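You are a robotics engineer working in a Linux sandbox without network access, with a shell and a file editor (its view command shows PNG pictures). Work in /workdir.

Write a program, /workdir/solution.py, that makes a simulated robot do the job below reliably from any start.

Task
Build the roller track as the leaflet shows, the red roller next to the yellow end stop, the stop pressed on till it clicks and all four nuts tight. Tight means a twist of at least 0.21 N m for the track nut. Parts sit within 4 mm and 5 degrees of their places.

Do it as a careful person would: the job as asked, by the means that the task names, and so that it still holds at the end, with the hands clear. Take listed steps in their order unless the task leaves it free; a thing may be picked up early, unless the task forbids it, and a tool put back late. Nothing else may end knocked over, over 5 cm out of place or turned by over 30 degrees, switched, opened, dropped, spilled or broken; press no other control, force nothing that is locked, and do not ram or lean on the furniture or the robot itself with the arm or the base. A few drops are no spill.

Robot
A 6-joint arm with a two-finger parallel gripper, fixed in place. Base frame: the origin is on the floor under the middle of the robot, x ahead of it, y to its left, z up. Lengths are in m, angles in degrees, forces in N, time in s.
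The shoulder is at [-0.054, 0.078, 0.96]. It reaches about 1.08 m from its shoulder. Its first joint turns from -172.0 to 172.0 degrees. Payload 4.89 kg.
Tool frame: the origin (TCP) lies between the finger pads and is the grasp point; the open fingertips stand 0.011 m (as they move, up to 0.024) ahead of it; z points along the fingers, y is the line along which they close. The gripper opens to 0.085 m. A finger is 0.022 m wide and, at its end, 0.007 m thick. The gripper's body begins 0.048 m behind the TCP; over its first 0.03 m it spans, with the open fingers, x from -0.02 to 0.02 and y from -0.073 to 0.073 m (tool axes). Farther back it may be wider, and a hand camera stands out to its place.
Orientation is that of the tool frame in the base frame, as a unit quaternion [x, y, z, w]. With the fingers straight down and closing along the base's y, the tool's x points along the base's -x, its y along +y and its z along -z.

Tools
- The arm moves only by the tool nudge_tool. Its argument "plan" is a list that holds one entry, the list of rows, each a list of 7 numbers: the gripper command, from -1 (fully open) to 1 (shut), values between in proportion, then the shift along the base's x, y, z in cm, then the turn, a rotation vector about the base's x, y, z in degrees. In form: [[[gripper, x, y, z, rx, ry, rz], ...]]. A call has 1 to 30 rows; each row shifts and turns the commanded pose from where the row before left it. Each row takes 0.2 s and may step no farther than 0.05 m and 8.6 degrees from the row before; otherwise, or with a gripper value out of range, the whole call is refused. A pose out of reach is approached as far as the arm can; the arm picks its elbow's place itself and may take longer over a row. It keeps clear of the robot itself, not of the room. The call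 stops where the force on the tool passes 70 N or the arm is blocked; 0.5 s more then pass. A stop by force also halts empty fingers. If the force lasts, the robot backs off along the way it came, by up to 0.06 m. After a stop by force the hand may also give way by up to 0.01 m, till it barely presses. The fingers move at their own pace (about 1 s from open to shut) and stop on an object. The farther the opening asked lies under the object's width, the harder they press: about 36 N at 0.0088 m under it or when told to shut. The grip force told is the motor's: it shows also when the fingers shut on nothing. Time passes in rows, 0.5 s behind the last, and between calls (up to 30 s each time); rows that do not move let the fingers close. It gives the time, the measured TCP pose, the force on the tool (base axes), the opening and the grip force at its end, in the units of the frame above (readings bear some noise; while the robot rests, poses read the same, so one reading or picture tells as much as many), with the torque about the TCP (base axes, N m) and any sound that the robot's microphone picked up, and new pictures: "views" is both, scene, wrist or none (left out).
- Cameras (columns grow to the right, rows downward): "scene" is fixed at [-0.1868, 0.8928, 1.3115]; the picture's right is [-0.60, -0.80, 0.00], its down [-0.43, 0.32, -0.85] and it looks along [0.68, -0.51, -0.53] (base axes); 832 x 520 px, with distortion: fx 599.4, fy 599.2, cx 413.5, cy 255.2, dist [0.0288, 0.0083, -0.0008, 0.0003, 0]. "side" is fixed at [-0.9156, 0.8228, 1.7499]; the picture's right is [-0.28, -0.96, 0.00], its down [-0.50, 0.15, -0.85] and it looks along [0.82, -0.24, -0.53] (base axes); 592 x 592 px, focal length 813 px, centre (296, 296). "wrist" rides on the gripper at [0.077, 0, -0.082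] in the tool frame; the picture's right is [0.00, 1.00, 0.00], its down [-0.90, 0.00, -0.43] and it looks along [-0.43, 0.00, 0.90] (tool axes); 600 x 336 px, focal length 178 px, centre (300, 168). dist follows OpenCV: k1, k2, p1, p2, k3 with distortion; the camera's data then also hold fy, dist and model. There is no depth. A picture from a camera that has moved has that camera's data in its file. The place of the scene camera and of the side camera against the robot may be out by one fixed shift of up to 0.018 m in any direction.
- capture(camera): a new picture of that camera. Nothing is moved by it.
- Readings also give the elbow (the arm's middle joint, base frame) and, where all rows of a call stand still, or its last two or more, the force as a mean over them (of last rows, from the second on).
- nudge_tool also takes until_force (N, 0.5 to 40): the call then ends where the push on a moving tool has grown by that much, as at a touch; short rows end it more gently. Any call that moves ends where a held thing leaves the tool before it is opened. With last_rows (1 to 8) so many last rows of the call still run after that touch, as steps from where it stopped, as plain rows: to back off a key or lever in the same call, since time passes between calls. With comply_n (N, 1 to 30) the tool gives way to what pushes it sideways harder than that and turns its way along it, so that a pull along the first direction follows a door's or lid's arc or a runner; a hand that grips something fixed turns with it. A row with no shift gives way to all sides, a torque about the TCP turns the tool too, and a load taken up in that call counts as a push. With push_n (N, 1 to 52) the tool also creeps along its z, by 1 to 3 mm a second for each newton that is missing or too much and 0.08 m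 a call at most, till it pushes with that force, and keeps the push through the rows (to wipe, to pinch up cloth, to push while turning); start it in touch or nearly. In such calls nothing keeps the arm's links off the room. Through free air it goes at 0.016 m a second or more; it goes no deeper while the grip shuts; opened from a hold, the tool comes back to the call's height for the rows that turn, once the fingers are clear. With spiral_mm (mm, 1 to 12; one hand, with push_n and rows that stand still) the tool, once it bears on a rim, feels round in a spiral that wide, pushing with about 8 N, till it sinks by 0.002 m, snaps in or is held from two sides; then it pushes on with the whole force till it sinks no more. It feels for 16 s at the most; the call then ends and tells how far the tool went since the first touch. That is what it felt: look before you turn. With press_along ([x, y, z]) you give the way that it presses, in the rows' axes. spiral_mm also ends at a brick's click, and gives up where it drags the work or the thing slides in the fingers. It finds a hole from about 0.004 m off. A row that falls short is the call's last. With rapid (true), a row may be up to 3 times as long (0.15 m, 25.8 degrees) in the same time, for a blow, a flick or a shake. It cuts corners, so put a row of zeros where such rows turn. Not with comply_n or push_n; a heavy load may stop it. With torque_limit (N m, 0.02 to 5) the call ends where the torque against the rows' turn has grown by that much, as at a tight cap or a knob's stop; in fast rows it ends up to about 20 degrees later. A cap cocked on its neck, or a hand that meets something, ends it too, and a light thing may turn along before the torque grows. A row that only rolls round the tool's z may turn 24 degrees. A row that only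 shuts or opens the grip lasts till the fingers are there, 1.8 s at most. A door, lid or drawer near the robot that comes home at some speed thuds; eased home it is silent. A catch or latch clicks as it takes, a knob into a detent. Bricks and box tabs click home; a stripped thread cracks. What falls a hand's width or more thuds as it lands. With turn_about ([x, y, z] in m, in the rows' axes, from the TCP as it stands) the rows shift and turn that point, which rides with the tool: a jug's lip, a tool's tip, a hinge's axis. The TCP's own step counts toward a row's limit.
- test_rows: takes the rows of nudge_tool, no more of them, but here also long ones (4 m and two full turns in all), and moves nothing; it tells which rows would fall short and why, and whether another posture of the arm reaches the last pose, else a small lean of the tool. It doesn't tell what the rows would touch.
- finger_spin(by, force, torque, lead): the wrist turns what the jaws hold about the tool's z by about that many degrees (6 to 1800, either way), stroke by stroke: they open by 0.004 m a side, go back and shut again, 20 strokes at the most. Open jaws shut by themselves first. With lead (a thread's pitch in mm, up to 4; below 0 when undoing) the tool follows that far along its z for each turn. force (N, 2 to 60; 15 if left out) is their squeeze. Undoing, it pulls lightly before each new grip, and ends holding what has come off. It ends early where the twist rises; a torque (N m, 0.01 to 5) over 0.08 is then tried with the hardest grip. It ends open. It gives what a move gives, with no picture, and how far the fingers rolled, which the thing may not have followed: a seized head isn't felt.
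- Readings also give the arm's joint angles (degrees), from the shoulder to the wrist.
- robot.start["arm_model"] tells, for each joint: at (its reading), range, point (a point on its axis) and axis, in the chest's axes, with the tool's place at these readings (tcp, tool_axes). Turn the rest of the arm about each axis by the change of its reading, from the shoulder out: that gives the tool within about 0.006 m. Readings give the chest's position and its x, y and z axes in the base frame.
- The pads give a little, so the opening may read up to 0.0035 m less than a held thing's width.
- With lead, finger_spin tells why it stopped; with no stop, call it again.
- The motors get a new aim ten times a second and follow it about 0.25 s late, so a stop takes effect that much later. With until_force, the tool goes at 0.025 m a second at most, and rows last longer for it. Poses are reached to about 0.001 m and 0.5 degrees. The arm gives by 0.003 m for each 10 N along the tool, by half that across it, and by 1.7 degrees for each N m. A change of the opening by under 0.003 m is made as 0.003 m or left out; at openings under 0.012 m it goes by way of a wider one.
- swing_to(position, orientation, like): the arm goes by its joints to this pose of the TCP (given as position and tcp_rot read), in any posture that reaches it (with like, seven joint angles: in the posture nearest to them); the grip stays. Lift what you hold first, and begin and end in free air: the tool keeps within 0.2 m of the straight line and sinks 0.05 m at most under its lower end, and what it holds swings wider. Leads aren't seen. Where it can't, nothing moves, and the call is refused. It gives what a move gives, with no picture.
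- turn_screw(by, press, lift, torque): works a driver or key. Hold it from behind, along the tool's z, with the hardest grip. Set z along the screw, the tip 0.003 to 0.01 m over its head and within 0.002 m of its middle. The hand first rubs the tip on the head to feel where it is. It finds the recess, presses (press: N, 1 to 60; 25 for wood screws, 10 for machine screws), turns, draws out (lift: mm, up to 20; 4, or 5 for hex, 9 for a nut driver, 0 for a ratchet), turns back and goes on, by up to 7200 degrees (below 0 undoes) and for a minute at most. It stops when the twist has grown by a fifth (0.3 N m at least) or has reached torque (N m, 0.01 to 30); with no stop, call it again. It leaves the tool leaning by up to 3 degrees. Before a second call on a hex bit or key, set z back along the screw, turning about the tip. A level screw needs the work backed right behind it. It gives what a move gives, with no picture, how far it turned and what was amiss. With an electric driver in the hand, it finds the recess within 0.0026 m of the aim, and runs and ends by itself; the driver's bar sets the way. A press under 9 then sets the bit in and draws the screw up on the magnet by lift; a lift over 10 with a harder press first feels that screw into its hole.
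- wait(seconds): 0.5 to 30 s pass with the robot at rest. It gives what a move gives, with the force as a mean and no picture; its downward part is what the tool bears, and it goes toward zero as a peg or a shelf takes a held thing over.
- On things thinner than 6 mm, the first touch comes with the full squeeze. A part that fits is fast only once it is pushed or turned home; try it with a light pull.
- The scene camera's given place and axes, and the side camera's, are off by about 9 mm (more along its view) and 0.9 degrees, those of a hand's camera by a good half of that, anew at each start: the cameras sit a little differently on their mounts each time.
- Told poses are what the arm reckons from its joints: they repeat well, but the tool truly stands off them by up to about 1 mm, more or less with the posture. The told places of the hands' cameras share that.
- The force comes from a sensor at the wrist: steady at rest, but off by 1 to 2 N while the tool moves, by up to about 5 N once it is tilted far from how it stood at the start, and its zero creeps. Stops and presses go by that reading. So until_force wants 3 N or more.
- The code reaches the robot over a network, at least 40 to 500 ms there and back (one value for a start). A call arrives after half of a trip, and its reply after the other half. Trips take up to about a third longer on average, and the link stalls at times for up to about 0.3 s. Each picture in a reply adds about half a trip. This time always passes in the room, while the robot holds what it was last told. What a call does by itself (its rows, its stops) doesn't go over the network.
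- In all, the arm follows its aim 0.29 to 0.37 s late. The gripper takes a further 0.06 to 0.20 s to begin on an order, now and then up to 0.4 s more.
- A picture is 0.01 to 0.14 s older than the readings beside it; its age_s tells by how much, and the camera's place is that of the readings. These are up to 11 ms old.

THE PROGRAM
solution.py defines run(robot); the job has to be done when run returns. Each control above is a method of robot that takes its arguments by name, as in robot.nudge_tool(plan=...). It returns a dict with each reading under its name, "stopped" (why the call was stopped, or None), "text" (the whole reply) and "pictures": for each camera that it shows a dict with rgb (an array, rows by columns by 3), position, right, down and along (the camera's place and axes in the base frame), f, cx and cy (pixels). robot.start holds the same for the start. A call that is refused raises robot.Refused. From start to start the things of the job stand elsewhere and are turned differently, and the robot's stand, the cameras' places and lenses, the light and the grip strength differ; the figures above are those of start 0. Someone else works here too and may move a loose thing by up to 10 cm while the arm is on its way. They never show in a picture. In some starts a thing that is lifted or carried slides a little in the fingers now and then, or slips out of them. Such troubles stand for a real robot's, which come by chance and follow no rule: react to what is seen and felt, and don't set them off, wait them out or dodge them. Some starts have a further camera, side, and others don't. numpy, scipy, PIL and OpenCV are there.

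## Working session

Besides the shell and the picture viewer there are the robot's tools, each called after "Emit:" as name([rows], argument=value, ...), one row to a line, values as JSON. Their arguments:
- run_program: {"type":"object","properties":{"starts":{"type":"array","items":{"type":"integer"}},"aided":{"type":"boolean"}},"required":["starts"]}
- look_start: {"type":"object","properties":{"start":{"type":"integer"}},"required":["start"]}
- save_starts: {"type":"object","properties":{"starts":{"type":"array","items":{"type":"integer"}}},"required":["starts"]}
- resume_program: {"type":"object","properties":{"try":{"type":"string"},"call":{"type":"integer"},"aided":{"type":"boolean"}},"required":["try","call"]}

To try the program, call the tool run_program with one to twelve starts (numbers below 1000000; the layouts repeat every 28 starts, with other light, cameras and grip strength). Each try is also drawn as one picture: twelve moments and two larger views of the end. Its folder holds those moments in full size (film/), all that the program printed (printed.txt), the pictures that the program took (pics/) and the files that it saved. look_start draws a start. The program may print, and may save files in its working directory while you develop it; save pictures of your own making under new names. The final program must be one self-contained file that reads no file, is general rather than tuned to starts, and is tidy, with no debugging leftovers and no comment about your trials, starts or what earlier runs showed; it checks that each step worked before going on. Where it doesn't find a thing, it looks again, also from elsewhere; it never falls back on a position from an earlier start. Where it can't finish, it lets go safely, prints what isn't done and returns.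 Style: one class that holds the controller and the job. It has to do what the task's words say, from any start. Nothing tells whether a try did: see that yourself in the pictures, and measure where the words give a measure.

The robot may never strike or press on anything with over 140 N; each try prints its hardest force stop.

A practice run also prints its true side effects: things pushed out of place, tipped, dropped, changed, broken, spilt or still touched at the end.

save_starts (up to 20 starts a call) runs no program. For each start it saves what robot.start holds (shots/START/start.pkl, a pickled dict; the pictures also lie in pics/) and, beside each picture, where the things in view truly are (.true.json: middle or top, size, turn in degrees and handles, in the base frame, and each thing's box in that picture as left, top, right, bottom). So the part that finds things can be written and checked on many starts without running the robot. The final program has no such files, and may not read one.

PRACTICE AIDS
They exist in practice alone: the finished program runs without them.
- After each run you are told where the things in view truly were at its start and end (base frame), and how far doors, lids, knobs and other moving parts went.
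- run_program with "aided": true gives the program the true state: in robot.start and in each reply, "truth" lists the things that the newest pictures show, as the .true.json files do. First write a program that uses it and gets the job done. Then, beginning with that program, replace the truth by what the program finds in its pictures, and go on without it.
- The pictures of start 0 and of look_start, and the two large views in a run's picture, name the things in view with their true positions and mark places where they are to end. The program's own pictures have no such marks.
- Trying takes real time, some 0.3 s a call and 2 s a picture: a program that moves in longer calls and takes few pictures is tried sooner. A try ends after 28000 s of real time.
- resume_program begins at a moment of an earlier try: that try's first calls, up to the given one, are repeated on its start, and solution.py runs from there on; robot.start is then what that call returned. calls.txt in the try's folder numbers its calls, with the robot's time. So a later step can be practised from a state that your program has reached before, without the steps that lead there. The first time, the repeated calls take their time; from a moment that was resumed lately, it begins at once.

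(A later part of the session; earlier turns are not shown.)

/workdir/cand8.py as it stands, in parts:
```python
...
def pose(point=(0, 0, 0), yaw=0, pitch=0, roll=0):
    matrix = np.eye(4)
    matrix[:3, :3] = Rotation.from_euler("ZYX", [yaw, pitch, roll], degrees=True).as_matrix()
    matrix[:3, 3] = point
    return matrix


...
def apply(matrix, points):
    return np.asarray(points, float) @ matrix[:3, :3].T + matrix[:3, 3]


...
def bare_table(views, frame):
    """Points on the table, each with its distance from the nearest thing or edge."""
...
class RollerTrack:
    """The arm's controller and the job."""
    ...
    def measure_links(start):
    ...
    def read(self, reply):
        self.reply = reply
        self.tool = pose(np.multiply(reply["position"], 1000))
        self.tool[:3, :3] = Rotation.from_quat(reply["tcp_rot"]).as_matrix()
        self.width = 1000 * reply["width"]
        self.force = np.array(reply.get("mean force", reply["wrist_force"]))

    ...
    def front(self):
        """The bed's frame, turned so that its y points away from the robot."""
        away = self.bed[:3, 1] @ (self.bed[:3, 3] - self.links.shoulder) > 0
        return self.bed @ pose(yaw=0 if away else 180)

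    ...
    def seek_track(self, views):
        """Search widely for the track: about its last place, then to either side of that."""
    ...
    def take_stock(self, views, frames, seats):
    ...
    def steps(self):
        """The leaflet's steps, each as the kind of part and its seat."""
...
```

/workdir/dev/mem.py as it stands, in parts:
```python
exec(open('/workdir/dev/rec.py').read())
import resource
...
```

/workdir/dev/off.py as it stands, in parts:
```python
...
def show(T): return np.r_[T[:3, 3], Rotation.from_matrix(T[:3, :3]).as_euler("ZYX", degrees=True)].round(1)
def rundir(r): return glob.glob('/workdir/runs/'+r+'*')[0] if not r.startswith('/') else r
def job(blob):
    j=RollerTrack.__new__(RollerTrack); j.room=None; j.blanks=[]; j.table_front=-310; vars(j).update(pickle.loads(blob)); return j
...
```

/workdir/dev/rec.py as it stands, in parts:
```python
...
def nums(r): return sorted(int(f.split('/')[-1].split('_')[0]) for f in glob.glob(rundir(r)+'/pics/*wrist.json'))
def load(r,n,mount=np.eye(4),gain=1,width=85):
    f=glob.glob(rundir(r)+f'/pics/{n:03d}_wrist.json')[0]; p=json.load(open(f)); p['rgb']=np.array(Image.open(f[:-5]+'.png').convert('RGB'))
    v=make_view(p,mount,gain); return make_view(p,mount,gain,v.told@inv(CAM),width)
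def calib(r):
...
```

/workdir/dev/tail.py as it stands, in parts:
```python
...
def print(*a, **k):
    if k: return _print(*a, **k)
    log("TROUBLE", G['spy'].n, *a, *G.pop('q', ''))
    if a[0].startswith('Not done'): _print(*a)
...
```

Emit:
run_program(starts=[310,311,312,313,314,316,317,318,319,320])

```text
start 310: the program ran to its end; ended at 1236 s after 528 calls; force stops 0; side effects: none; picture: runs/045_start310/film.png
truly, at the start (base frame, m): track bed middle [0.665, 0.551, 0.769], turned -37.0 degrees; side rail middle [0.799, 0.366, 0.755], turned 52.0 degrees; keeper bar middle [0.956, 0.288, 0.755], turned 69.0 degrees; side rail middle [0.841, 0.313, 0.755], turned 46.0 degrees; keeper bar middle [1.008, 0.267, 0.755], turned 69.0 degrees; track roller middle [0.41, 0.778, 0.76], turned -25.0 degrees; track roller middle [0.449, 0.76, 0.76], turned -25.0 degrees; track roller middle [0.488, 0.742, 0.76], turned -25.0 degrees; track roller middle [0.293, 0.833, 0.76], turned -25.0 degrees; track roller middle [0.332, 0.814, 0.76], turned -25.0 degrees; brake roller middle [0.371, 0.796, 0.76], turned -25.0 degrees; track nut middle [0.453, 0.546, 0.748], turned -44.0 degrees; track nut middle [0.384, 0.511, 0.748], turned 156.0 degrees; track nut middle [0.499, 0.468, 0.748], turned -84.0 degrees; track nut middle [0.439, 0.437, 0.748], turned 82.0 degrees; end stop middle [0.581, 0.299, 0.749], turned 86.0 degrees
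truly, at the end (base frame, m): track bed middle [0.642, 0.522, 0.769], turned -37.0 degrees; side rail middle [0.588, 0.451, 0.763], turned -37.0 degrees; keeper bar middle [0.696, 0.591, 0.781], turned -37.0 degrees; side rail middle [0.695, 0.591, 0.763], turned -37.0 degrees; keeper bar middle [0.589, 0.452, 0.781], turned -37.0 degrees; track roller middle [0.625, 0.534, 0.772], turned -38.0 degrees; track roller middle [0.591, 0.562, 0.772], turned -38.0 degrees; track roller middle [0.556, 0.587, 0.772], turned -38.0 degrees; track roller middle [0.693, 0.483, 0.772], turned -38.0 degrees; track roller middle [0.659, 0.51, 0.772], turned -38.0 degrees; brake roller middle [0.727, 0.456, 0.772], turned -38.0 degrees; track nut middle [0.588, 0.674, 0.792], turned 16.0 degrees; track nut middle [0.481, 0.534, 0.792], turned -96.0 degrees; track nut middle [0.697, 0.369, 0.792], turned 163.0 degrees; track nut middle [0.804, 0.509, 0.792], turned 28.0 degrees; end stop middle [0.754, 0.436, 0.779], turned 143.0 degrees

start 311: the program ran to its end; ended at 1134 s after 488 calls; force stops 0; side effects: none; picture: runs/045_start311/film.png
truly, at the start (base frame, m): track bed middle [0.701, 0.423, 0.769], turned -44.0 degrees; side rail middle [0.81, 0.243, 0.755], turned 39.0 degrees; keeper bar middle [0.919, 0.144, 0.755], turned 27.0 degrees; side rail middle [0.847, 0.191, 0.755], turned 46.0 degrees; keeper bar middle [0.944, 0.094, 0.755], turned 27.0 degrees; track roller middle [0.471, 0.642, 0.76], turned -36.0 degrees; track roller middle [0.506, 0.616, 0.76], turned -36.0 degrees; track roller middle [0.541, 0.591, 0.76], turned -36.0 degrees; track roller middle [0.368, 0.719, 0.76], turned -36.0 degrees; track roller middle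 [0.402, 0.693, 0.76], turned -36.0 degrees; brake roller middle [0.437, 0.667, 0.76], turned -36.0 degrees; track nut middle [0.47, 0.428, 0.748], turned -90.0 degrees; track nut middle [0.442, 0.367, 0.748], turned -19.0 degrees; track nut middle [0.605, 0.325, 0.748], turned 146.0 degrees; track nut middle [0.518, 0.352, 0.748], turned -120.0 degrees; end stop middle [0.587, 0.212, 0.749], turned 35.0 degrees
truly, at the end (base frame, m): track bed middle [0.701, 0.423, 0.769], turned -44.0 degrees; side rail middle [0.64, 0.36, 0.763], turned -44.0 degrees; keeper bar middle [0.761, 0.486, 0.781], turned -44.0 degrees; side rail middle [0.762, 0.486, 0.763], turned -44.0 degrees; keeper bar middle [0.64, 0.36, 0.781], turned -44.0 degrees; track roller middle [0.685, 0.437, 0.772], turned -44.0 degrees; track roller middle [0.654, 0.468, 0.772], turned -44.0 degrees; track roller middle [0.624, 0.498, 0.772], turned -44.0 degrees; track roller middle [0.747, 0.377, 0.772], turned -44.0 degrees; track roller middle [0.716, 0.408, 0.772], turned -44.0 degrees; brake roller middle [0.778, 0.348, 0.772], turned -44.0 degrees; track nut middle [0.664, 0.58, 0.792], turned -43.0 degrees; track nut middle [0.86, 0.392, 0.792], turned -74.0 degrees; track nut middle [0.542, 0.454, 0.792], turned -81.0 degrees; track nut middle [0.738, 0.265, 0.792], turned 112.0 degrees; end stop middle [0.803, 0.325, 0.779], turned 136.0 degrees
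Fitting a bar: it slipped out of the fingers.

start 312: the program ran to its end; ended at 1258 s after 572 calls; force stops 0; side effects: none; picture: runs/045_start312/film.png
truly, at the start (base frame, m): track bed middle [0.944, -0.029, 0.769], turned 98.0 degrees; side rail middle [0.919, -0.297, 0.755], turned 6.0 degrees; keeper bar middle [0.898, -0.375, 0.755], turned 0.0 degrees; side rail middle [0.849, -0.504, 0.755], turned -4.0 degrees; keeper bar middle [0.898, -0.431, 0.755], turned 0.0 degrees; track roller middle [0.804, 0.287, 0.76], turned -73.0 degrees; track roller middle [0.816, 0.246, 0.76], turned -73.0 degrees; track roller middle [0.828, 0.204, 0.76], turned -73.0 degrees; track roller middle [0.766, 0.41, 0.76], turned -73.0 degrees; track roller middle [0.779, 0.369, 0.76], turned -73.0 degrees; brake roller middle [0.791, 0.328, 0.76], turned -73.0 degrees; track nut middle [0.678, 0.092, 0.748], turned -68.0 degrees; track nut middle [0.777, 0.076, 0.748], turned 110.0 degrees; track nut middle [0.779, 0.0, 0.748], turned -177.0 degrees; track nut middle [0.775, -0.052, 0.748], turned 161.0 degrees; end stop middle [0.708, -0.141, 0.749], turned 120.0 degrees
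truly, at the end (base frame, m): track bed middle [0.841, -0.043, 0.769], turned 98.0 degrees; side rail middle [0.753, -0.055, 0.763], turned -82.0 degrees; keeper bar middle [0.928, -0.031, 0.781], turned -82.0 degrees; side rail middle [0.928, -0.031, 0.763], turned -82.0 degrees; keeper bar middle [0.753, -0.054, 0.781], turned -82.0 degrees; track roller middle [0.843, -0.065, 0.772], turned -82.0 degrees; track roller middle [0.849, -0.107, 0.772], turned -82.0 degrees; track roller middle [0.855, -0.149, 0.772], turned -82.0 degrees; track roller middle [0.833, 0.021, 0.772], turned -82.0 degrees; track roller middle [0.838, -0.022, 0.772], turned -82.0 degrees; brake roller middle [0.827, 0.063, 0.772], turned -82.0 degrees; track nut middle [0.946, -0.166, 0.792], turned -138.0 degrees; track nut middle [0.736, 0.081, 0.792], turned -135.0 degrees; track nut middle [0.771, -0.189, 0.792], turned 93.0 degrees; track nut middle [0.91, 0.104, 0.792], turned -148.0 degrees; end stop middle [0.822, 0.097, 0.779], turned 98.0 degrees
Fitting a rail: the fingers did not shut on the rail.

start 313: the program ran to its end; ended at 1136 s after 508 calls; force stops 0; side effects: none; picture: runs/045_start313/film.png
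truly, at the start (base frame, m): track bed middle [0.734, 0.466, 0.769], turned 135.0 degrees; side rail middle [0.857, 0.29, 0.755], turned 53.0 degrees; keeper bar middle [0.922, 0.141, 0.755], turned 32.0 degrees; side rail middle [0.853, 0.194, 0.755], turned 48.0 degrees; keeper bar middle [0.952, 0.093, 0.755], turned 32.0 degrees; track roller middle [0.491, 0.672, 0.76], turned -29.0 degrees; track roller middle [0.529, 0.651, 0.76], turned -29.0 degrees; track roller middle [0.566, 0.63, 0.76], turned -29.0 degrees; track roller middle [0.379, 0.735, 0.76], turned -29.0 degrees; track roller middle [0.416, 0.714, 0.76], turned -29.0 degrees; brake roller middle [0.454, 0.693, 0.76], turned -29.0 degrees; track nut middle [0.49, 0.421, 0.748], turned 127.0 degrees; track nut middle [0.556, 0.429, 0.748], turned 134.0 degrees; track nut middle [0.528, 0.293, 0.748], turned -19.0 degrees; track nut middle [0.601, 0.344, 0.748], turned -118.0 degrees; end stop middle [0.631, 0.254, 0.749], turned -101.0 degrees
truly, at the end (base frame, m): track bed middle [0.707, 0.44, 0.769], turned 135.0 degrees; side rail middle [0.645, 0.377, 0.763], turned -45.0 degrees; keeper bar middle [0.769, 0.503, 0.781], turned -45.0 degrees; side rail middle [0.769, 0.502, 0.763], turned -45.0 degrees; keeper bar middle [0.646, 0.378, 0.781], turned -45.0 degrees; track roller middle [0.724, 0.425, 0.772], turned -44.0 degrees; track roller middle [0.753, 0.395, 0.772], turned -44.0 degrees; track roller middle [0.784, 0.365, 0.772], turned -44.0 degrees; track roller middle [0.661, 0.485, 0.772], turned -44.0 degrees; track roller middle [0.693, 0.454, 0.772], turned -44.0 degrees; brake roller middle [0.631, 0.515, 0.772], turned -44.0 degrees; track nut middle [0.742, 0.282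, 0.792], turned 13.0 degrees; track nut middle [0.672, 0.598, 0.792], turned -161.0 degrees; track nut middle [0.549, 0.473, 0.792], turned 109.0 degrees; track nut middle [0.866, 0.407, 0.792], turned -175.0 degrees; end stop middle [0.607, 0.539, 0.779], turned 135.0 degrees

start 314: the program ran to its end; ended at 1204 s after 523 calls; force stops 0; side effects: none; picture: runs/045_start314/film.png
truly, at the start (base frame, m): track bed middle [0.622, 0.503, 0.769], turned -48.0 degrees; side rail middle [0.787, 0.334, 0.755], turned 47.0 degrees; keeper bar middle [0.839, 0.229, 0.755], turned 55.0 degrees; side rail middle [0.787, 0.274, 0.755], turned 45.0 degrees; keeper bar middle [0.885, 0.197, 0.755], turned 55.0 degrees; track roller middle [0.362, 0.719, 0.76], turned -45.0 degrees; track roller middle [0.392, 0.688, 0.76], turned -45.0 degrees; track roller middle [0.423, 0.658, 0.76], turned -45.0 degrees; track roller middle [0.271, 0.81, 0.76], turned -45.0 degrees; track roller middle [0.301, 0.78, 0.76], turned -45.0 degrees; brake roller middle [0.332, 0.749, 0.76], turned -45.0 degrees; track nut middle [0.359, 0.492, 0.748], turned -175.0 degrees; track nut middle [0.527, 0.366, 0.748], turned -82.0 degrees; track nut middle [0.434, 0.421, 0.748], turned 85.0 degrees; track nut middle [0.504, 0.424, 0.748], turned 130.0 degrees; end stop middle [0.588, 0.206, 0.749], turned -39.0 degrees
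truly, at the end (base frame, m): track bed middle [0.622, 0.503, 0.769], turned -48.0 degrees; side rail middle [0.557, 0.445, 0.763], turned -48.0 degrees; keeper bar middle [0.687, 0.562, 0.781], turned -48.0 degrees; side rail middle [0.686, 0.562, 0.763], turned -48.0 degrees; keeper bar middle [0.558, 0.444, 0.781], turned -48.0 degrees; track roller middle [0.665, 0.456, 0.772], turned -48.0 degrees; track roller middle [0.578, 0.552, 0.772], turned -48.0 degrees; track roller middle [0.549, 0.583, 0.772], turned -48.0 degrees; track roller middle [0.636, 0.488, 0.772], turned -48.0 degrees; track roller middle [0.607, 0.519, 0.772], turned -48.0 degrees; brake roller middle [0.694, 0.424, 0.772], turned -48.0 degrees; track nut middle [0.779, 0.462, 0.792], turned 98.0 degrees; track nut middle [0.596, 0.663, 0.792], turned -21.0 degrees; track nut middle [0.649, 0.343, 0.792], turned -51.0 degrees; track nut middle [0.466, 0.544, 0.792], turned -106.0 degrees; end stop middle [0.717, 0.399, 0.779], turned 132.0 degrees
Fitting a stop: it slipped out of the fingers.

start 316: the program ran to its end; ended at 1093 s after 479 calls; force stops 0; side effects: none; picture: runs/045_start316/film.png
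truly, at the start (base frame, m): track bed middle [0.596, 0.46, 0.769], turned -48.0 degrees; side rail middle [0.72, 0.301, 0.755], turned 46.0 degrees; keeper bar middle [0.831, 0.267, 0.755], turned 42.0 degrees; side rail middle [0.755, 0.271, 0.755], turned 46.0 degrees; keeper bar middle [0.868, 0.225, 0.755], turned 42.0 degrees; track roller middle [0.347, 0.695, 0.76], turned -55.0 degrees; track roller middle [0.372, 0.66, 0.76], turned -55.0 degrees; track roller middle [0.396, 0.624, 0.76], turned -55.0 degrees; track roller middle [0.273, 0.801, 0.76], turned -55.0 degrees; track roller middle [0.298, 0.766, 0.76], turned -55.0 degrees; brake roller middle [0.323, 0.73, 0.76], turned -55.0 degrees; track nut middle [0.383, 0.46, 0.748], turned -17.0 degrees; track nut middle [0.297, 0.468, 0.748], turned 160.0 degrees; track nut middle [0.426, 0.354, 0.748], turned -143.0 degrees; track nut middle [0.482, 0.335, 0.748], turned -18.0 degrees; end stop middle [0.549, 0.233, 0.749], turned 130.0 degrees
truly, at the end (base frame, m): track bed middle [0.596, 0.46, 0.769], turned -48.0 degrees; side rail middle [0.53, 0.402, 0.763], turned -48.0 degrees; keeper bar middle [0.661, 0.518, 0.781], turned -48.0 degrees; side rail middle [0.662, 0.518, 0.763], turned -48.0 degrees; keeper bar middle [0.53, 0.401, 0.781], turned -48.0 degrees; track roller middle [0.582, 0.476, 0.772], turned -48.0 degrees; track roller middle [0.552, 0.508, 0.772], turned -48.0 degrees; track roller middle [0.524, 0.54, 0.772], turned -48.0 degrees; track roller middle [0.638, 0.412, 0.772], turned -48.0 degrees; track roller middle [0.609, 0.444, 0.772], turned -48.0 degrees; brake roller middle [0.667, 0.38, 0.772], turned -48.0 degrees; track nut middle [0.439, 0.502, 0.792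], turned 78.0 degrees; track nut middle [0.752, 0.417, 0.792], turned 72.0 degrees; track nut middle [0.621, 0.299, 0.792], turned 92.0 degrees; track nut middle [0.571, 0.62, 0.792], turned 23.0 degrees; end stop middle [0.69, 0.354, 0.779], turned -48.0 degrees

start 317: the program ran to its end; ended at 2067 s after 586 calls; force stops 0; side effects: track stop on the floor; picture: runs/045_start317/film.png
truly, at the start (base frame, m): track bed middle [0.721, 0.431, 0.769], turned -33.0 degrees; side rail middle [0.815, 0.245, 0.755], turned 45.0 degrees; keeper bar middle [0.939, 0.133, 0.755], turned 62.0 degrees; side rail middle [0.888, 0.229, 0.755], turned 42.0 degrees; keeper bar middle [0.988, 0.107, 0.755], turned 62.0 degrees; track roller middle [0.472, 0.633, 0.76], turned -32.0 degrees; track roller middle [0.509, 0.61, 0.76], turned -32.0 degrees; track roller middle [0.545, 0.587, 0.76], turned -32.0 degrees; track roller middle [0.363, 0.702, 0.76], turned -32.0 degrees; track roller middle [0.399, 0.679, 0.76], turned -32.0 degrees; brake roller middle [0.436, 0.656, 0.76], turned -32.0 degrees; track nut middle [0.419, 0.454, 0.748], turned 112.0 degrees; track nut middle [0.514, 0.404, 0.748], turned -29.0 degrees; track nut middle [0.563, 0.351, 0.748], turned -129.0 degrees; track nut middle [0.545, 0.288, 0.748], turned -71.0 degrees; end stop middle [0.632, 0.242, 0.749], turned -103.0 degrees
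truly, at the end (base frame, m): track bed middle [0.704, 0.406, 0.769], turned -33.0 degrees; side rail middle [0.655, 0.332, 0.763], turned -33.0 degrees; keeper bar middle [0.751, 0.48, 0.781], turned -33.0 degrees; side rail middle [0.752, 0.48, 0.763], turned -33.0 degrees; keeper bar middle [0.656, 0.333, 0.781], turned -33.0 degrees; track roller middle [0.686, 0.419, 0.772], turned -33.0 degrees; track roller middle [0.649, 0.443, 0.772], turned -33.0 degrees; track roller middle [0.613, 0.466, 0.772], turned -33.0 degrees; track roller middle [0.757, 0.372, 0.772], turned -33.0 degrees; track roller middle [0.721, 0.395, 0.772], turned -33.0 degrees; brake roller middle [0.794, 0.348, 0.772], turned -33.0 degrees; track nut middle [0.866, 0.405, 0.792], turned 60.0 degrees; track nut middle [0.542, 0.407, 0.792], turned 112.0 degrees; track nut middle [0.638, 0.554, 0.792], turned -43.0 degrees; track nut middle [0.769, 0.258, 0.792], turned -167.0 degrees; end stop middle [0.293, 0.206, 0.009], turned -67.0 degrees
Fitting a stop: it slipped out of the fingers.
Fitting a stop: no loose stop is in sight.
Fitting a stop: no loose stop is in sight.
Fitting a stop: no loose stop is in sight.
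Fitting a stop: no loose stop is in sight.
Fitting a stop: no loose stop is in sight.
Fitting a stop: no loose stop is in sight.
Fitting a stop: no loose stop is in sight.
Fitting a stop: no loose stop is in sight.
Fitting a stop: no loose stop is in sight.
Fitting a stop: no loose stop is in sight.
Fitting a stop: no loose stop is in sight.
Not done, as a stop could not be fitted. Still to be fitted: 1 x stop

start 318: the program ran to its end; ended at 1122 s after 510 calls; force stops 0; side effects: none; picture: runs/045_start318/film.png
truly, at the start (base frame, m): track bed middle [0.684, 0.501, 0.769], turned -39.0 degrees; side rail middle [0.842, 0.269, 0.755], turned 53.0 degrees; keeper bar middle [0.866, 0.195, 0.755], turned 45.0 degrees; side rail middle [0.96, 0.09, 0.755], turned -121.0 degrees; keeper bar middle [0.906, 0.155, 0.755], turned 45.0 degrees; track roller middle [0.373, 0.652, 0.76], turned -31.0 degrees; track roller middle [0.41, 0.63, 0.76], turned -31.0 degrees; track roller middle [0.447, 0.608, 0.76], turned -31.0 degrees; track roller middle [0.263, 0.718, 0.76], turned -31.0 degrees; track roller middle [0.299, 0.696, 0.76], turned -31.0 degrees; brake roller middle [0.336, 0.674, 0.76], turned -31.0 degrees; track nut middle [0.435, 0.449, 0.748], turned -26.0 degrees; track nut middle [0.362, 0.429, 0.748], turned -157.0 degrees; track nut middle [0.473, 0.405, 0.748], turned 69.0 degrees; track nut middle [0.565, 0.401, 0.748], turned -108.0 degrees; end stop middle [0.611, 0.313, 0.749], turned -7.0 degrees
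truly, at the end (base frame, m): track bed middle [0.67, 0.484, 0.769], turned -39.0 degrees; side rail middle [0.615, 0.415, 0.763], turned -39.0 degrees; keeper bar middle [0.725, 0.553, 0.781], turned -39.0 degrees; side rail middle [0.725, 0.553, 0.763], turned 141.0 degrees; keeper bar middle [0.615, 0.416, 0.781], turned -39.0 degrees; track roller middle [0.655, 0.498, 0.772], turned -39.0 degrees; track roller middle [0.619, 0.525, 0.772], turned -39.0 degrees; track roller middle [0.586, 0.552, 0.772], turned -38.0 degrees; track roller middle [0.72, 0.445, 0.772], turned -39.0 degrees; track roller middle [0.687, 0.472, 0.772], turned -39.0 degrees; brake roller middle [0.754, 0.418, 0.772], turned -39.0 degrees; track nut middle [0.509, 0.501, 0.792], turned 77.0 degrees; track nut middle [0.831, 0.468, 0.792], turned 126.0 degrees; track nut middle [0.619, 0.638, 0.792], turned 125.0 degrees; track nut middle [0.721, 0.33, 0.792], turned 144.0 degrees; end stop middle [0.78, 0.396, 0.779], turned 141.0 degrees

start 319: the program ran to its end; ended at 1251 s after 561 calls; force stops 0; side effects: none; picture: runs/045_start319/film.png
truly, at the start (base frame, m): track bed middle [0.901, -0.15, 0.769], turned -93.0 degrees; side rail middle [0.891, -0.366, 0.755], turned -4.0 degrees; keeper bar middle [0.951, -0.503, 0.755], turned -18.0 degrees; side rail middle [0.871, -0.417, 0.755], turned 1.0 degrees; keeper bar middle [0.934, -0.556, 0.755], turned -18.0 degrees; track roller middle [0.913, 0.174, 0.76], turned -90.0 degrees; track roller middle [0.913, 0.131, 0.76], turned -90.0 degrees; track roller middle [0.913, 0.088, 0.76], turned -90.0 degrees; track roller middle [0.913, 0.303, 0.76], turned -90.0 degrees; track roller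 middle [0.913, 0.26, 0.76], turned -90.0 degrees; brake roller middle [0.913, 0.217, 0.76], turned -90.0 degrees; track nut middle [0.729, -0.051, 0.748], turned -75.0 degrees; track nut middle [0.687, 0.062, 0.748], turned 42.0 degrees; track nut middle [0.743, 0.002, 0.748], turned -46.0 degrees; track nut middle [0.719, -0.142, 0.748], turned -118.0 degrees; end stop middle [0.701, -0.261, 0.749], turned -25.0 degrees
truly, at the end (base frame, m): track bed middle [0.843, -0.13, 0.769], turned -94.0 degrees; side rail middle [0.755, -0.123, 0.763], turned -94.0 degrees; keeper bar middle [0.931, -0.137, 0.781], turned -94.0 degrees; side rail middle [0.93, -0.136, 0.763], turned -94.0 degrees; keeper bar middle [0.755, -0.124, 0.781], turned -94.0 degrees; track roller middle [0.845, -0.108, 0.772], turned -94.0 degrees; track roller middle [0.849, -0.065, 0.772], turned -94.0 degrees; track roller middle [0.851, -0.022, 0.772], turned -94.0 degrees; track roller middle [0.838, -0.193, 0.772], turned -94.0 degrees; track roller middle [0.842, -0.151, 0.772], turned -94.0 degrees; brake roller middle [0.835, -0.237, 0.772], turned -94.0 degrees; track nut middle [0.745, -0.26, 0.792], turned 156.0 degrees; track nut middle [0.765, 0.012, 0.792], turned 141.0 degrees; track nut middle [0.941, -0.001, 0.792], turned 21.0 degrees; track nut middle [0.921, -0.272, 0.792], turned -165.0 degrees; end stop middle [0.833, -0.271, 0.779], turned 86.0 degrees
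Fitting a rail: the fingers did not shut on the stop.
Fitting a stop: it slipped out of the fingers.
Fitting a stop: the stop is not where it was seen.

start 320: the program ran to its end; ended at 1268 s after 530 calls; force stops 0; side effects: none; picture: runs/045_start320/film.png
truly, at the start (base frame, m): track bed middle [0.686, 0.572, 0.769], turned -39.0 degrees; side rail middle [0.761, 0.338, 0.755], turned 38.0 degrees; keeper bar middle [0.923, 0.315, 0.755], turned 38.0 degrees; side rail middle [0.82, 0.309, 0.755], turned 46.0 degrees; keeper bar middle [0.957, 0.271, 0.755], turned 38.0 degrees; track roller middle [0.457, 0.809, 0.76], turned -51.0 degrees; track roller middle [0.484, 0.776, 0.76], turned -51.0 degrees; track roller middle [0.511, 0.742, 0.76], turned -51.0 degrees; track roller middle [0.376, 0.909, 0.76], turned -51.0 degrees; track roller middle [0.403, 0.876, 0.76], turned -51.0 degrees; brake roller middle [0.43, 0.843, 0.76], turned -51.0 degrees; track nut middle [0.41, 0.524, 0.748], turned -78.0 degrees; track nut middle [0.46, 0.559, 0.748], turned 109.0 degrees; track nut middle [0.481, 0.45, 0.748], turned -61.0 degrees; track nut middle [0.516, 0.489, 0.748], turned -146.0 degrees; end stop middle [0.6, 0.333, 0.749], turned -107.0 degrees
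truly, at the end (base frame, m): track bed middle [0.64, 0.529, 0.769], turned -39.0 degrees; side rail middle [0.585, 0.46, 0.763], turned -39.0 degrees; keeper bar middle [0.695, 0.598, 0.781], turned -39.0 degrees; side rail middle [0.695, 0.598, 0.763], turned -39.0 degrees; keeper bar middle [0.585, 0.461, 0.781], turned -39.0 degrees; track roller middle [0.624, 0.543, 0.772], turned -39.0 degrees; track roller middle [0.59, 0.57, 0.772], turned -39.0 degrees; track roller middle [0.556, 0.597, 0.772], turned -39.0 degrees; track roller middle [0.691, 0.489, 0.772], turned -39.0 degrees; track roller middle [0.656, 0.516, 0.772], turned -39.0 degrees; brake roller middle [0.724, 0.462, 0.772], turned -38.0 degrees; track nut middle [0.479, 0.545, 0.792], turned 27.0 degrees; track nut middle [0.802, 0.512, 0.792], turned 46.0 degrees; track nut middle [0.589, 0.683, 0.792], turned -3.0 degrees; track nut middle [0.692, 0.375, 0.792], turned 99.0 degrees; end stop middle [0.75, 0.441, 0.779], turned 142.0 degrees
Fitting a rail: the fingers did not shut on the nut.
```

```bash
cd /workdir && md5sum solution.py cand8.py && cat dev/pl.py && python dev/pl.py 045_start317 | cut -c1-300 | head -5; ls runs/045_start317/film; cat dev/pv.py
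```

```text
998769e9c940bf02dfd3589c89799d8c  solution.py
998769e9c940bf02dfd3589c89799d8c  cand8.py
import glob,json,sys
# numbers of the pictures just before each survey
for r in sys.argv[1:]:
    d=glob.glob('/workdir/runs/'+r+'*')[0]; L=[(int(f.split('/')[-1].split('_')[0]),json.load(open(f))['position'][2]>1.03) for f in sorted(glob.glob(d+'/pics/*wrist.json'))]; L.sort()
    print(d[-12:],[[n for n,_ in L[max(0,i-6):i]] for i in range(12,len(L)-3) if not L[i-1][1] and sum(h for _,h in L[i:i+4])>=3 and L[i][1]])
045_start317 [[463, 471, 472, 507, 521, 523], [536, 537, 538, 539, 540, 541], [547, 548, 549, 550, 551, 552], [558, 559, 560, 561, 562, 563], [569, 570, 571, 572, 573, 574], [580, 581, 582, 583, 584, 585], [591, 592, 593, 594, 595, 596], [602, 603, 604, 605, 606, 607], [612, 613, 615, 616, 617, 618]
00_0s.png
01_79s.png
02_129s.png
03_182s.png
04_289s.png
05_446s.png
06_689s.png
07_902s.png
08_1113s.png
09_1345s.png
10_1675s.png
11_2067s.png
# pv.py RUN lo hi scale cols : wrist pictures of a run
import glob,json,numpy as np,cv2,sys
ims=[]
a=sys.argv[1:]; sc=float(a[0]); cols=int(a[1])
for spec in a[2:]:
    r,rng=spec.split(':'); lo,hi=map(int,rng.split('-')); d=glob.glob('/workdir/runs/'+r+'*')[0]
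    for f in sorted(glob.glob(d+'/pics/*wrist.png')):
        n=int(f.split('/')[-1].split('_')[0])
        if lo<=n<=hi:
            im=cv2.resize(cv2.imread(f),None,fx=sc,fy=sc,interpolation=cv2.INTER_AREA); cv2.putText(im,d[-3:]+':'+str(n),(5,20),0,.6,(0,255,0),2); ims.append(im)
while len(ims)%cols: ims.append(ims[0]*0)
cv2.imwrite('/workdir/v/a.png',np.vstack([np.hstack(ims[i:i+cols]) for i in range(0,len(ims),cols)]))
```

View /workdir/runs/045_start317/film.png

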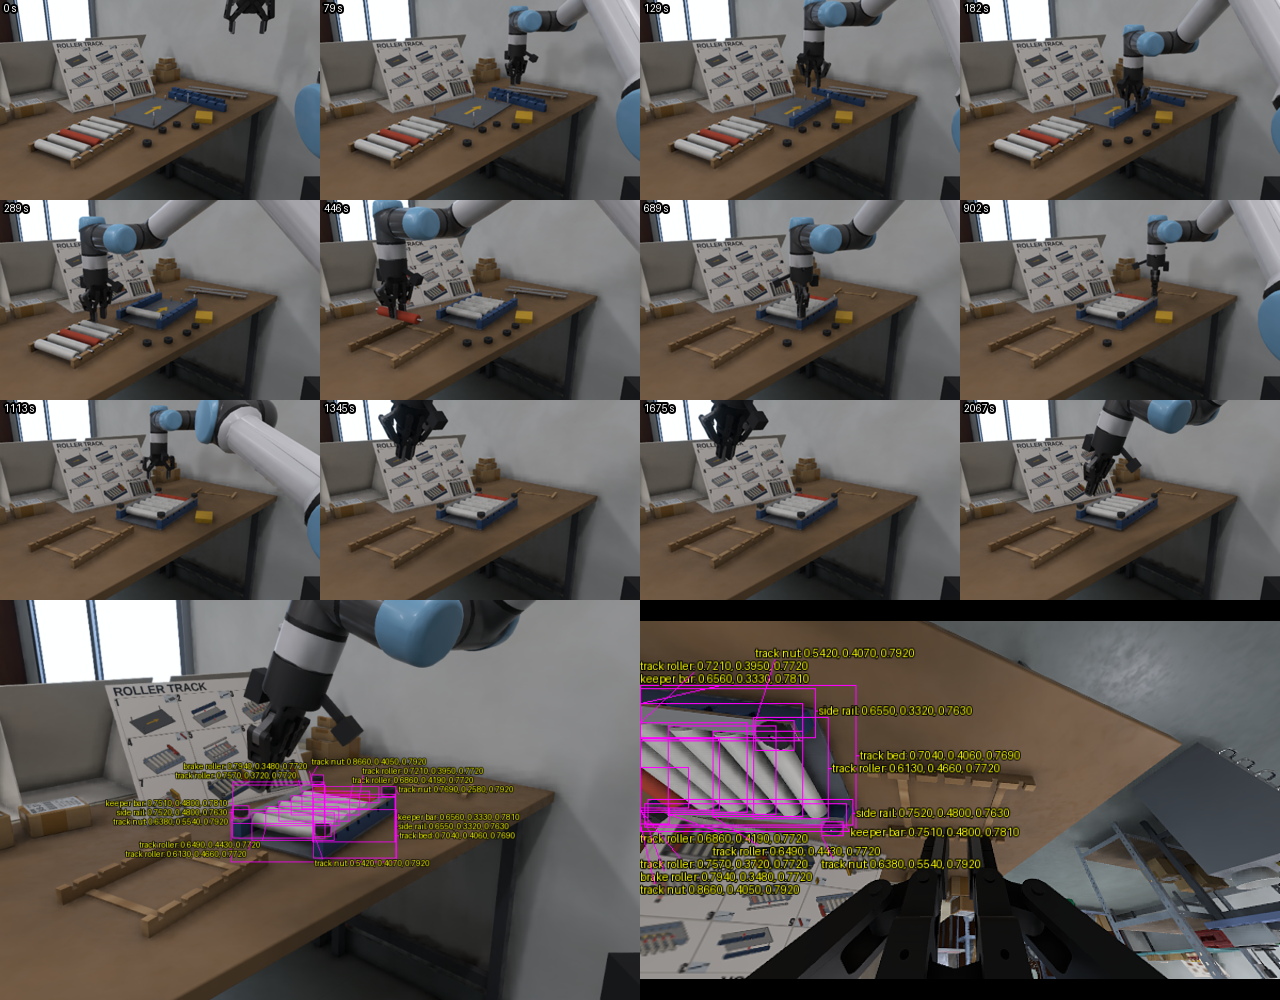

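```bash
cd /workdir && awk '$2>1105 && $2<1200' runs/045_start317/calls.txt | tr '\n' ';' ; echo; ls runs/045_start317/pics | grep wrist.png | awk -F_ '$1>=500 && $1<=545' | tr '\n' ' '; python dev/pv.py 0.7 3 045_start317:507-539
```

```text
447 1106.4 s nudge_tool;448 1107.9 s nudge_tool;449 1111.2 s nudge_tool;450 1113.1 s nudge_tool;451 1117.8 s nudge_tool;452 1119.5 s nudge_tool;453 1122.3 s nudge_tool;454 1123.4 s nudge_tool;455 1125.1 s nudge_tool;456 1127.0 s nudge_tool;457 1128.1 s nudge_tool;458 1132.1 s nudge_tool;459 1136.7 s nudge_tool;460 1138.2 s nudge_tool;461 1140.7 s nudge_tool;462 1142.4 s nudge_tool;463 1143.5 s nudge_tool;464 1144.9 s nudge_tool;465 1148.2 s nudge_tool;466 1150.0 s nudge_tool;467 1155.8 s nudge_tool;468 1157.5 s nudge_tool;469 1160.0 s nudge_tool;470 1161.2 s nudge_tool;471 1163.6 s nudge_tool;472 1165.5 s nudge_tool;473 1166.6 s nudge_tool;474 1169.1 s nudge_tool;475 1172.1 s nudge_tool;476 1175.2 s nudge_tool;477 1178.2 s nudge_tool;478 1181.1 s nudge_tool;479 1184.2 s nudge_tool;480 1187.3 s nudge_tool;
507_wrist.png 521_wrist.png 523_wrist.png 532_wrist.png 533_wrist.png 534_wrist.png 535_wrist.png 536_wrist.png 537_wrist.png 538_wrist.png 539_wrist.png 540_wrist.png 541_wrist.png 542_wrist.png 544_wrist.png 545_wrist.png 
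```

View /workdir/v/a.png

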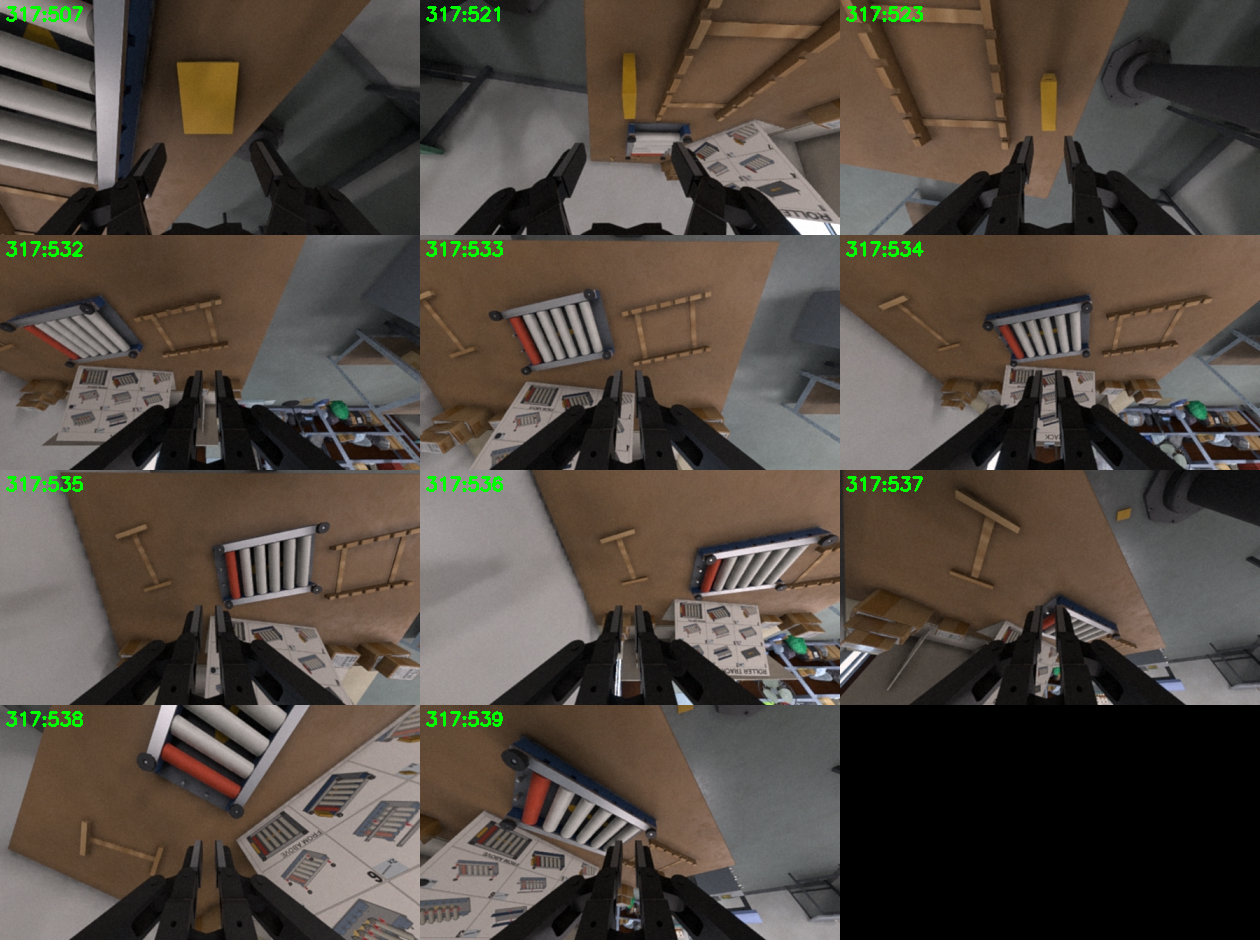

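```bash
cd /workdir && ls runs/*/states.pkl | wc -l; ls runs/*/states.pkl | sed 's/runs.//; s/_start.*//' | sort | uniq -c | tr '\n' ' '; echo; cat > dev/stops.py <<'E'
# one saved state per try, from just before the stop is taken
exec(open('/workdir/dev/off.py').read())
out={}
for f in sorted(glob.glob('/workdir/runs/*/states.pkl'))[::-1]:
    try: S=pickle.load(open(f,'rb'))
    except Exception: continue
    items=S.items() if isinstance(S,dict) else enumerate(S)
    for n,blob in items:
        try: j=job(blob)
        except Exception: continue
        if len(j.built)==15 and not j.held and len(j.loose)==1 and j.room is not None and getattr(j,'table_end',None):
            key=int(f.split('start')[1].split('/')[0])%28
            out.setdefault(key,(f.split('/')[-2],blob)); break
print(len(out),sorted(out)); pickle.dump(out,open('/workdir/dev/stops.pkl','wb'))
E
time python dev/stops.py
```

```text
66
      2 015       8 017       4 019       6 020       6 021       6 022       6 023       8 024       6 025       1 026       1 027       1 028       3 030       8 035 
6 [2, 3, 4, 5, 10, 13]
real	0m1.803s
user	0m0.763s
sys	0m0.323s
```

```bash
cd /workdir && ls shots | tr '\n' ' '; echo; python - <<'E'
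import pickle,glob
print({int(f.split('/')[1]):pickle.load(open(f,'rb'))['chest position'] for f in sorted(glob.glob('shots/*/start.pkl'))[:8]})
E
python dev/pl.py 045_start317 044_start307 045_start314 045_start319 044_start306 043_start292 042_start290 | cut -c1-220; for r in 045_start317 045_start314; do ls runs/$r/pics | grep wrist.png | head -16 | cut -c1-3 | tr '\n' ' '; echo; done
```

```text
0 1 10 11 12 13 14 15 16 17 18 19 2 20 21 22 23 24 25 26 27 3 4 5 6 7 8 9 
{0: [0.0003, -0.0001, 0.9599], 1: [0.0, 0.0, 0.96], 10: [-0.0, 0.0001, 0.9599], 11: [0.0001, -0.0001, 0.9601], 12: [0.0001, -0.0003, 0.9599], 13: [0.0, -0.0, 0.9601], 14: [-0.0001, 0.0001, 0.9601], 15: [0.0001, -0.0, 0.9601]}
045_start317 [[463, 471, 472, 507, 521, 523], [536, 537, 538, 539, 540, 541], [547, 548, 549, 550, 551, 552], [558, 559, 560, 561, 562, 563], [569, 570, 571, 572, 573, 574], [580, 581, 582, 583, 584, 585], [591, 592, 593
044_start307 [[285, 290, 295, 297, 310, 311], [544, 551, 552, 586, 601, 603], [612, 613, 614, 615, 618, 619], [623, 624, 625, 626, 627, 629]]
045_start314 [[435, 436, 471, 472, 487, 489]]
045_start319 [[37, 46, 51, 54, 57, 60], [453, 454, 487, 494, 495, 531], [542, 544, 546, 560, 562, 577]]
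044_start306 [[377, 384, 385, 422, 429, 430]]
043_start292 [[491, 529, 530, 544, 546, 561]]
042_start290 [[440, 441, 478, 486, 487, 522]]
000 002 004 005 007 008 010 011 013 014 016 017 019 020 024 033 
000 002 004 005 006 008 009 011 012 014 015 017 018 020 023 031 
```

```bash
cd /workdir && cat > dev/aside0.py <<'E'
# states at the stop's step: room from the first survey (old) and from a survey at that step (new)
exec(open('/workdir/dev/rec.py').read())
cv2.setNumThreads(1)
links=RollerTrack.measure_links(pickle.load(open('/workdir/shots/0/start.pkl','rb')))
def surveys(r):
    L=[(n,json.load(open(rundir(r)+f'/pics/{n:03d}_wrist.json'))['position'][2]>1.03) for n in nums(r)]
    return [[n for n,_ in L[i:i+5]] for i in range(15,len(L)-4) if not L[i-1][1] and sum(h for _,h in L[i:i+5])>=4 and L[i][1]]
out={}
for r in sys.argv[2:]:
    try:
        late=[s for s in surveys(r) if s[0]>380]
        if not late: continue
        j=calib(r); j.built=[("bed",np.eye(4))]; j.loose=[]; j.bumps=[]; j.held=None; j.table_end=None; j.links=links; j.table=j.front()
        def stock(ns):
            views=[load(r,n,j.mount,j.gain,12) for n in ns]
            xs=[apply(inv(j.table),v.camera[:3,3])[0] for v in views]; step=200 if xs[-1]>xs[0] else -200
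            return views,[j.table@pose(((i-2)*step,-60,0)) for i in range(5)]
        j.take_stock(*stock(nums(r)[9:14]),()); old=j.room
        j.loose=[p for p in j.loose if p[0]=='stop']; j.built+=j.steps()[:-1]
        views,_=stock(late[0]); j.seek_track(views[1:4]); new=bare_table(views,j.table)
        out[r]=(pickle.dumps(vars(j)),old,new); print(r,late[0],show(inv(j.table)@j.bed),show(inv(j.table)@j.loose[0][1]),flush=True)
    except Exception as e: print(r,'skip',repr(e)[:80],flush=True)
pickle.dump(out,open(sys.argv[1],'wb'))
E
A=$(ls runs | grep -E '^0(37|39|41)_'); B=$(ls runs | grep -E '^0(42|43|44|45)_' | grep -v 297)
(python dev/aside0.py dev/as1.pkl $A > v/o1.txt 2>&1 &); python dev/aside0.py dev/as2.pkl $B > v/o2.txt 2>&1; while pgrep -f aside0 >/dev/null; do sleep 3; done; grep -hE '\] \[.*\] \[|skip' v/o1.txt v/o2.txt | cut -c1-170
```

```text
037_start228 [440, 441, 442, 443, 444] [   3.5 -102.     0.5 -172.8    0.     0. ] [ 102.8 -238.6   10.6  119.9   -0.    90. ]
037_start254 [576, 577, 578, 579, 580] [ -2.6 -34.    0.6   6.9   0.    0. ] [ 110.7 -239.7    9.3   31.8   -0.    90. ]
039_start240 [518, 519, 520, 521, 522] [17.4 -1.   0.4 -2.7  0.   0. ] [  57.8 -163.     9.9    5.5   -0.    90. ]
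039_start241 [527, 528, 529, 530, 531] [ -8.  -97.9   0.8   4.7   0.    0. ] [ 150.2 -231.8    7.8  150.3    0.    90. ]
039_start243 [388, 389, 390, 391, 392] [  7.8 -21.6   0.3  -2.8   0.    0. ] [ 135.8 -212.3    9.8   82.3   -0.    90. ]
039_start245 [563, 564, 566, 567, 568] [  1.8 -73.8   1.2   4.1   0.    0. ] [ 143.5 -215.    10.4  137.3   -0.    90. ]
041_start247 [479, 480, 481, 482, 483] [ 21.9 -25.5   0.8  -1.3   0.    0. ] [ 124.7 -171.     9.6   -3.5   -0.    90. ]
041_start248 [484, 485, 487, 488, 489] [19.4 -0.3  0.3 -0.4  0.   0. ] [ 151.1 -214.7    9.7   43.8    0.    90. ]
041_start250 [490, 491, 492, 494, 495] [-10.5  -0.5   0.6   2.1   0.    0. ] [ 126.1 -136.2    9.6    6.5   -0.    90. ]
041_start253 [439, 440, 441, 442, 443] [20.3  1.2  0.1  2.4  0.   0. ] [ 136.9 -177.2    9.8   46.8    0.    90. ]
042_start284 [659, 660, 661, 662, 663] [   3.9 -104.6    0.5 -172.7    0.     0. ] [ 101.5 -239.1    9.9  119.2   -0.    90. ]
042_start290 [531, 532, 533, 534, 535] [ -6.3 -22.9   0.1   5.9   0.    0. ] [  69.9 -185.    11.9  127.5    0.    90. ]
043_start292 [562, 563, 564, 565, 566] [ -0.4 -66.4   0.6   6.2   0.    0. ] [ 100.3 -232.2    9.5   28.4   -0.    90. ]
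043_start295 [473, 475, 476, 477, 478] [  37.4    1.8    0.3 -176.8    0.     0. ] [ 174.8 -227.3    9.5   44.5   -0.    90. ]
044_start306 [470, 471, 473, 474, 475] [-8.  -0.1  0.4  0.7  0.   0. ] [ 124.7 -139.1    9.4    5.1   -0.    90. ]
044_start307 [611, 612, 613, 614, 615] [ -0.3 -82.2   0.8   2.4   0.    0. ] [  95.3 -200.1   10.1   90.1   -0.    90. ]
045_start314 [497, 498, 499, 500, 501] [-4.   0.6 -0.  -2.5  0.   0. ] [ 184.4 -235.2    8.5  131.3   -0.    90. ]
045_start317 [532, 533, 534, 535, 536] [ 21.2 -26.    0.6  11.3   0.    0. ] [  85.9 -194.     9.3   31.1   -0.    90. ]
045_start319 [539, 540, 541, 542, 544] [ -7.9 -58.7   0.7  -4.7   0.    0. ] [ 121.5 -201.8    9.4  154.9   -0.    90. ]
```

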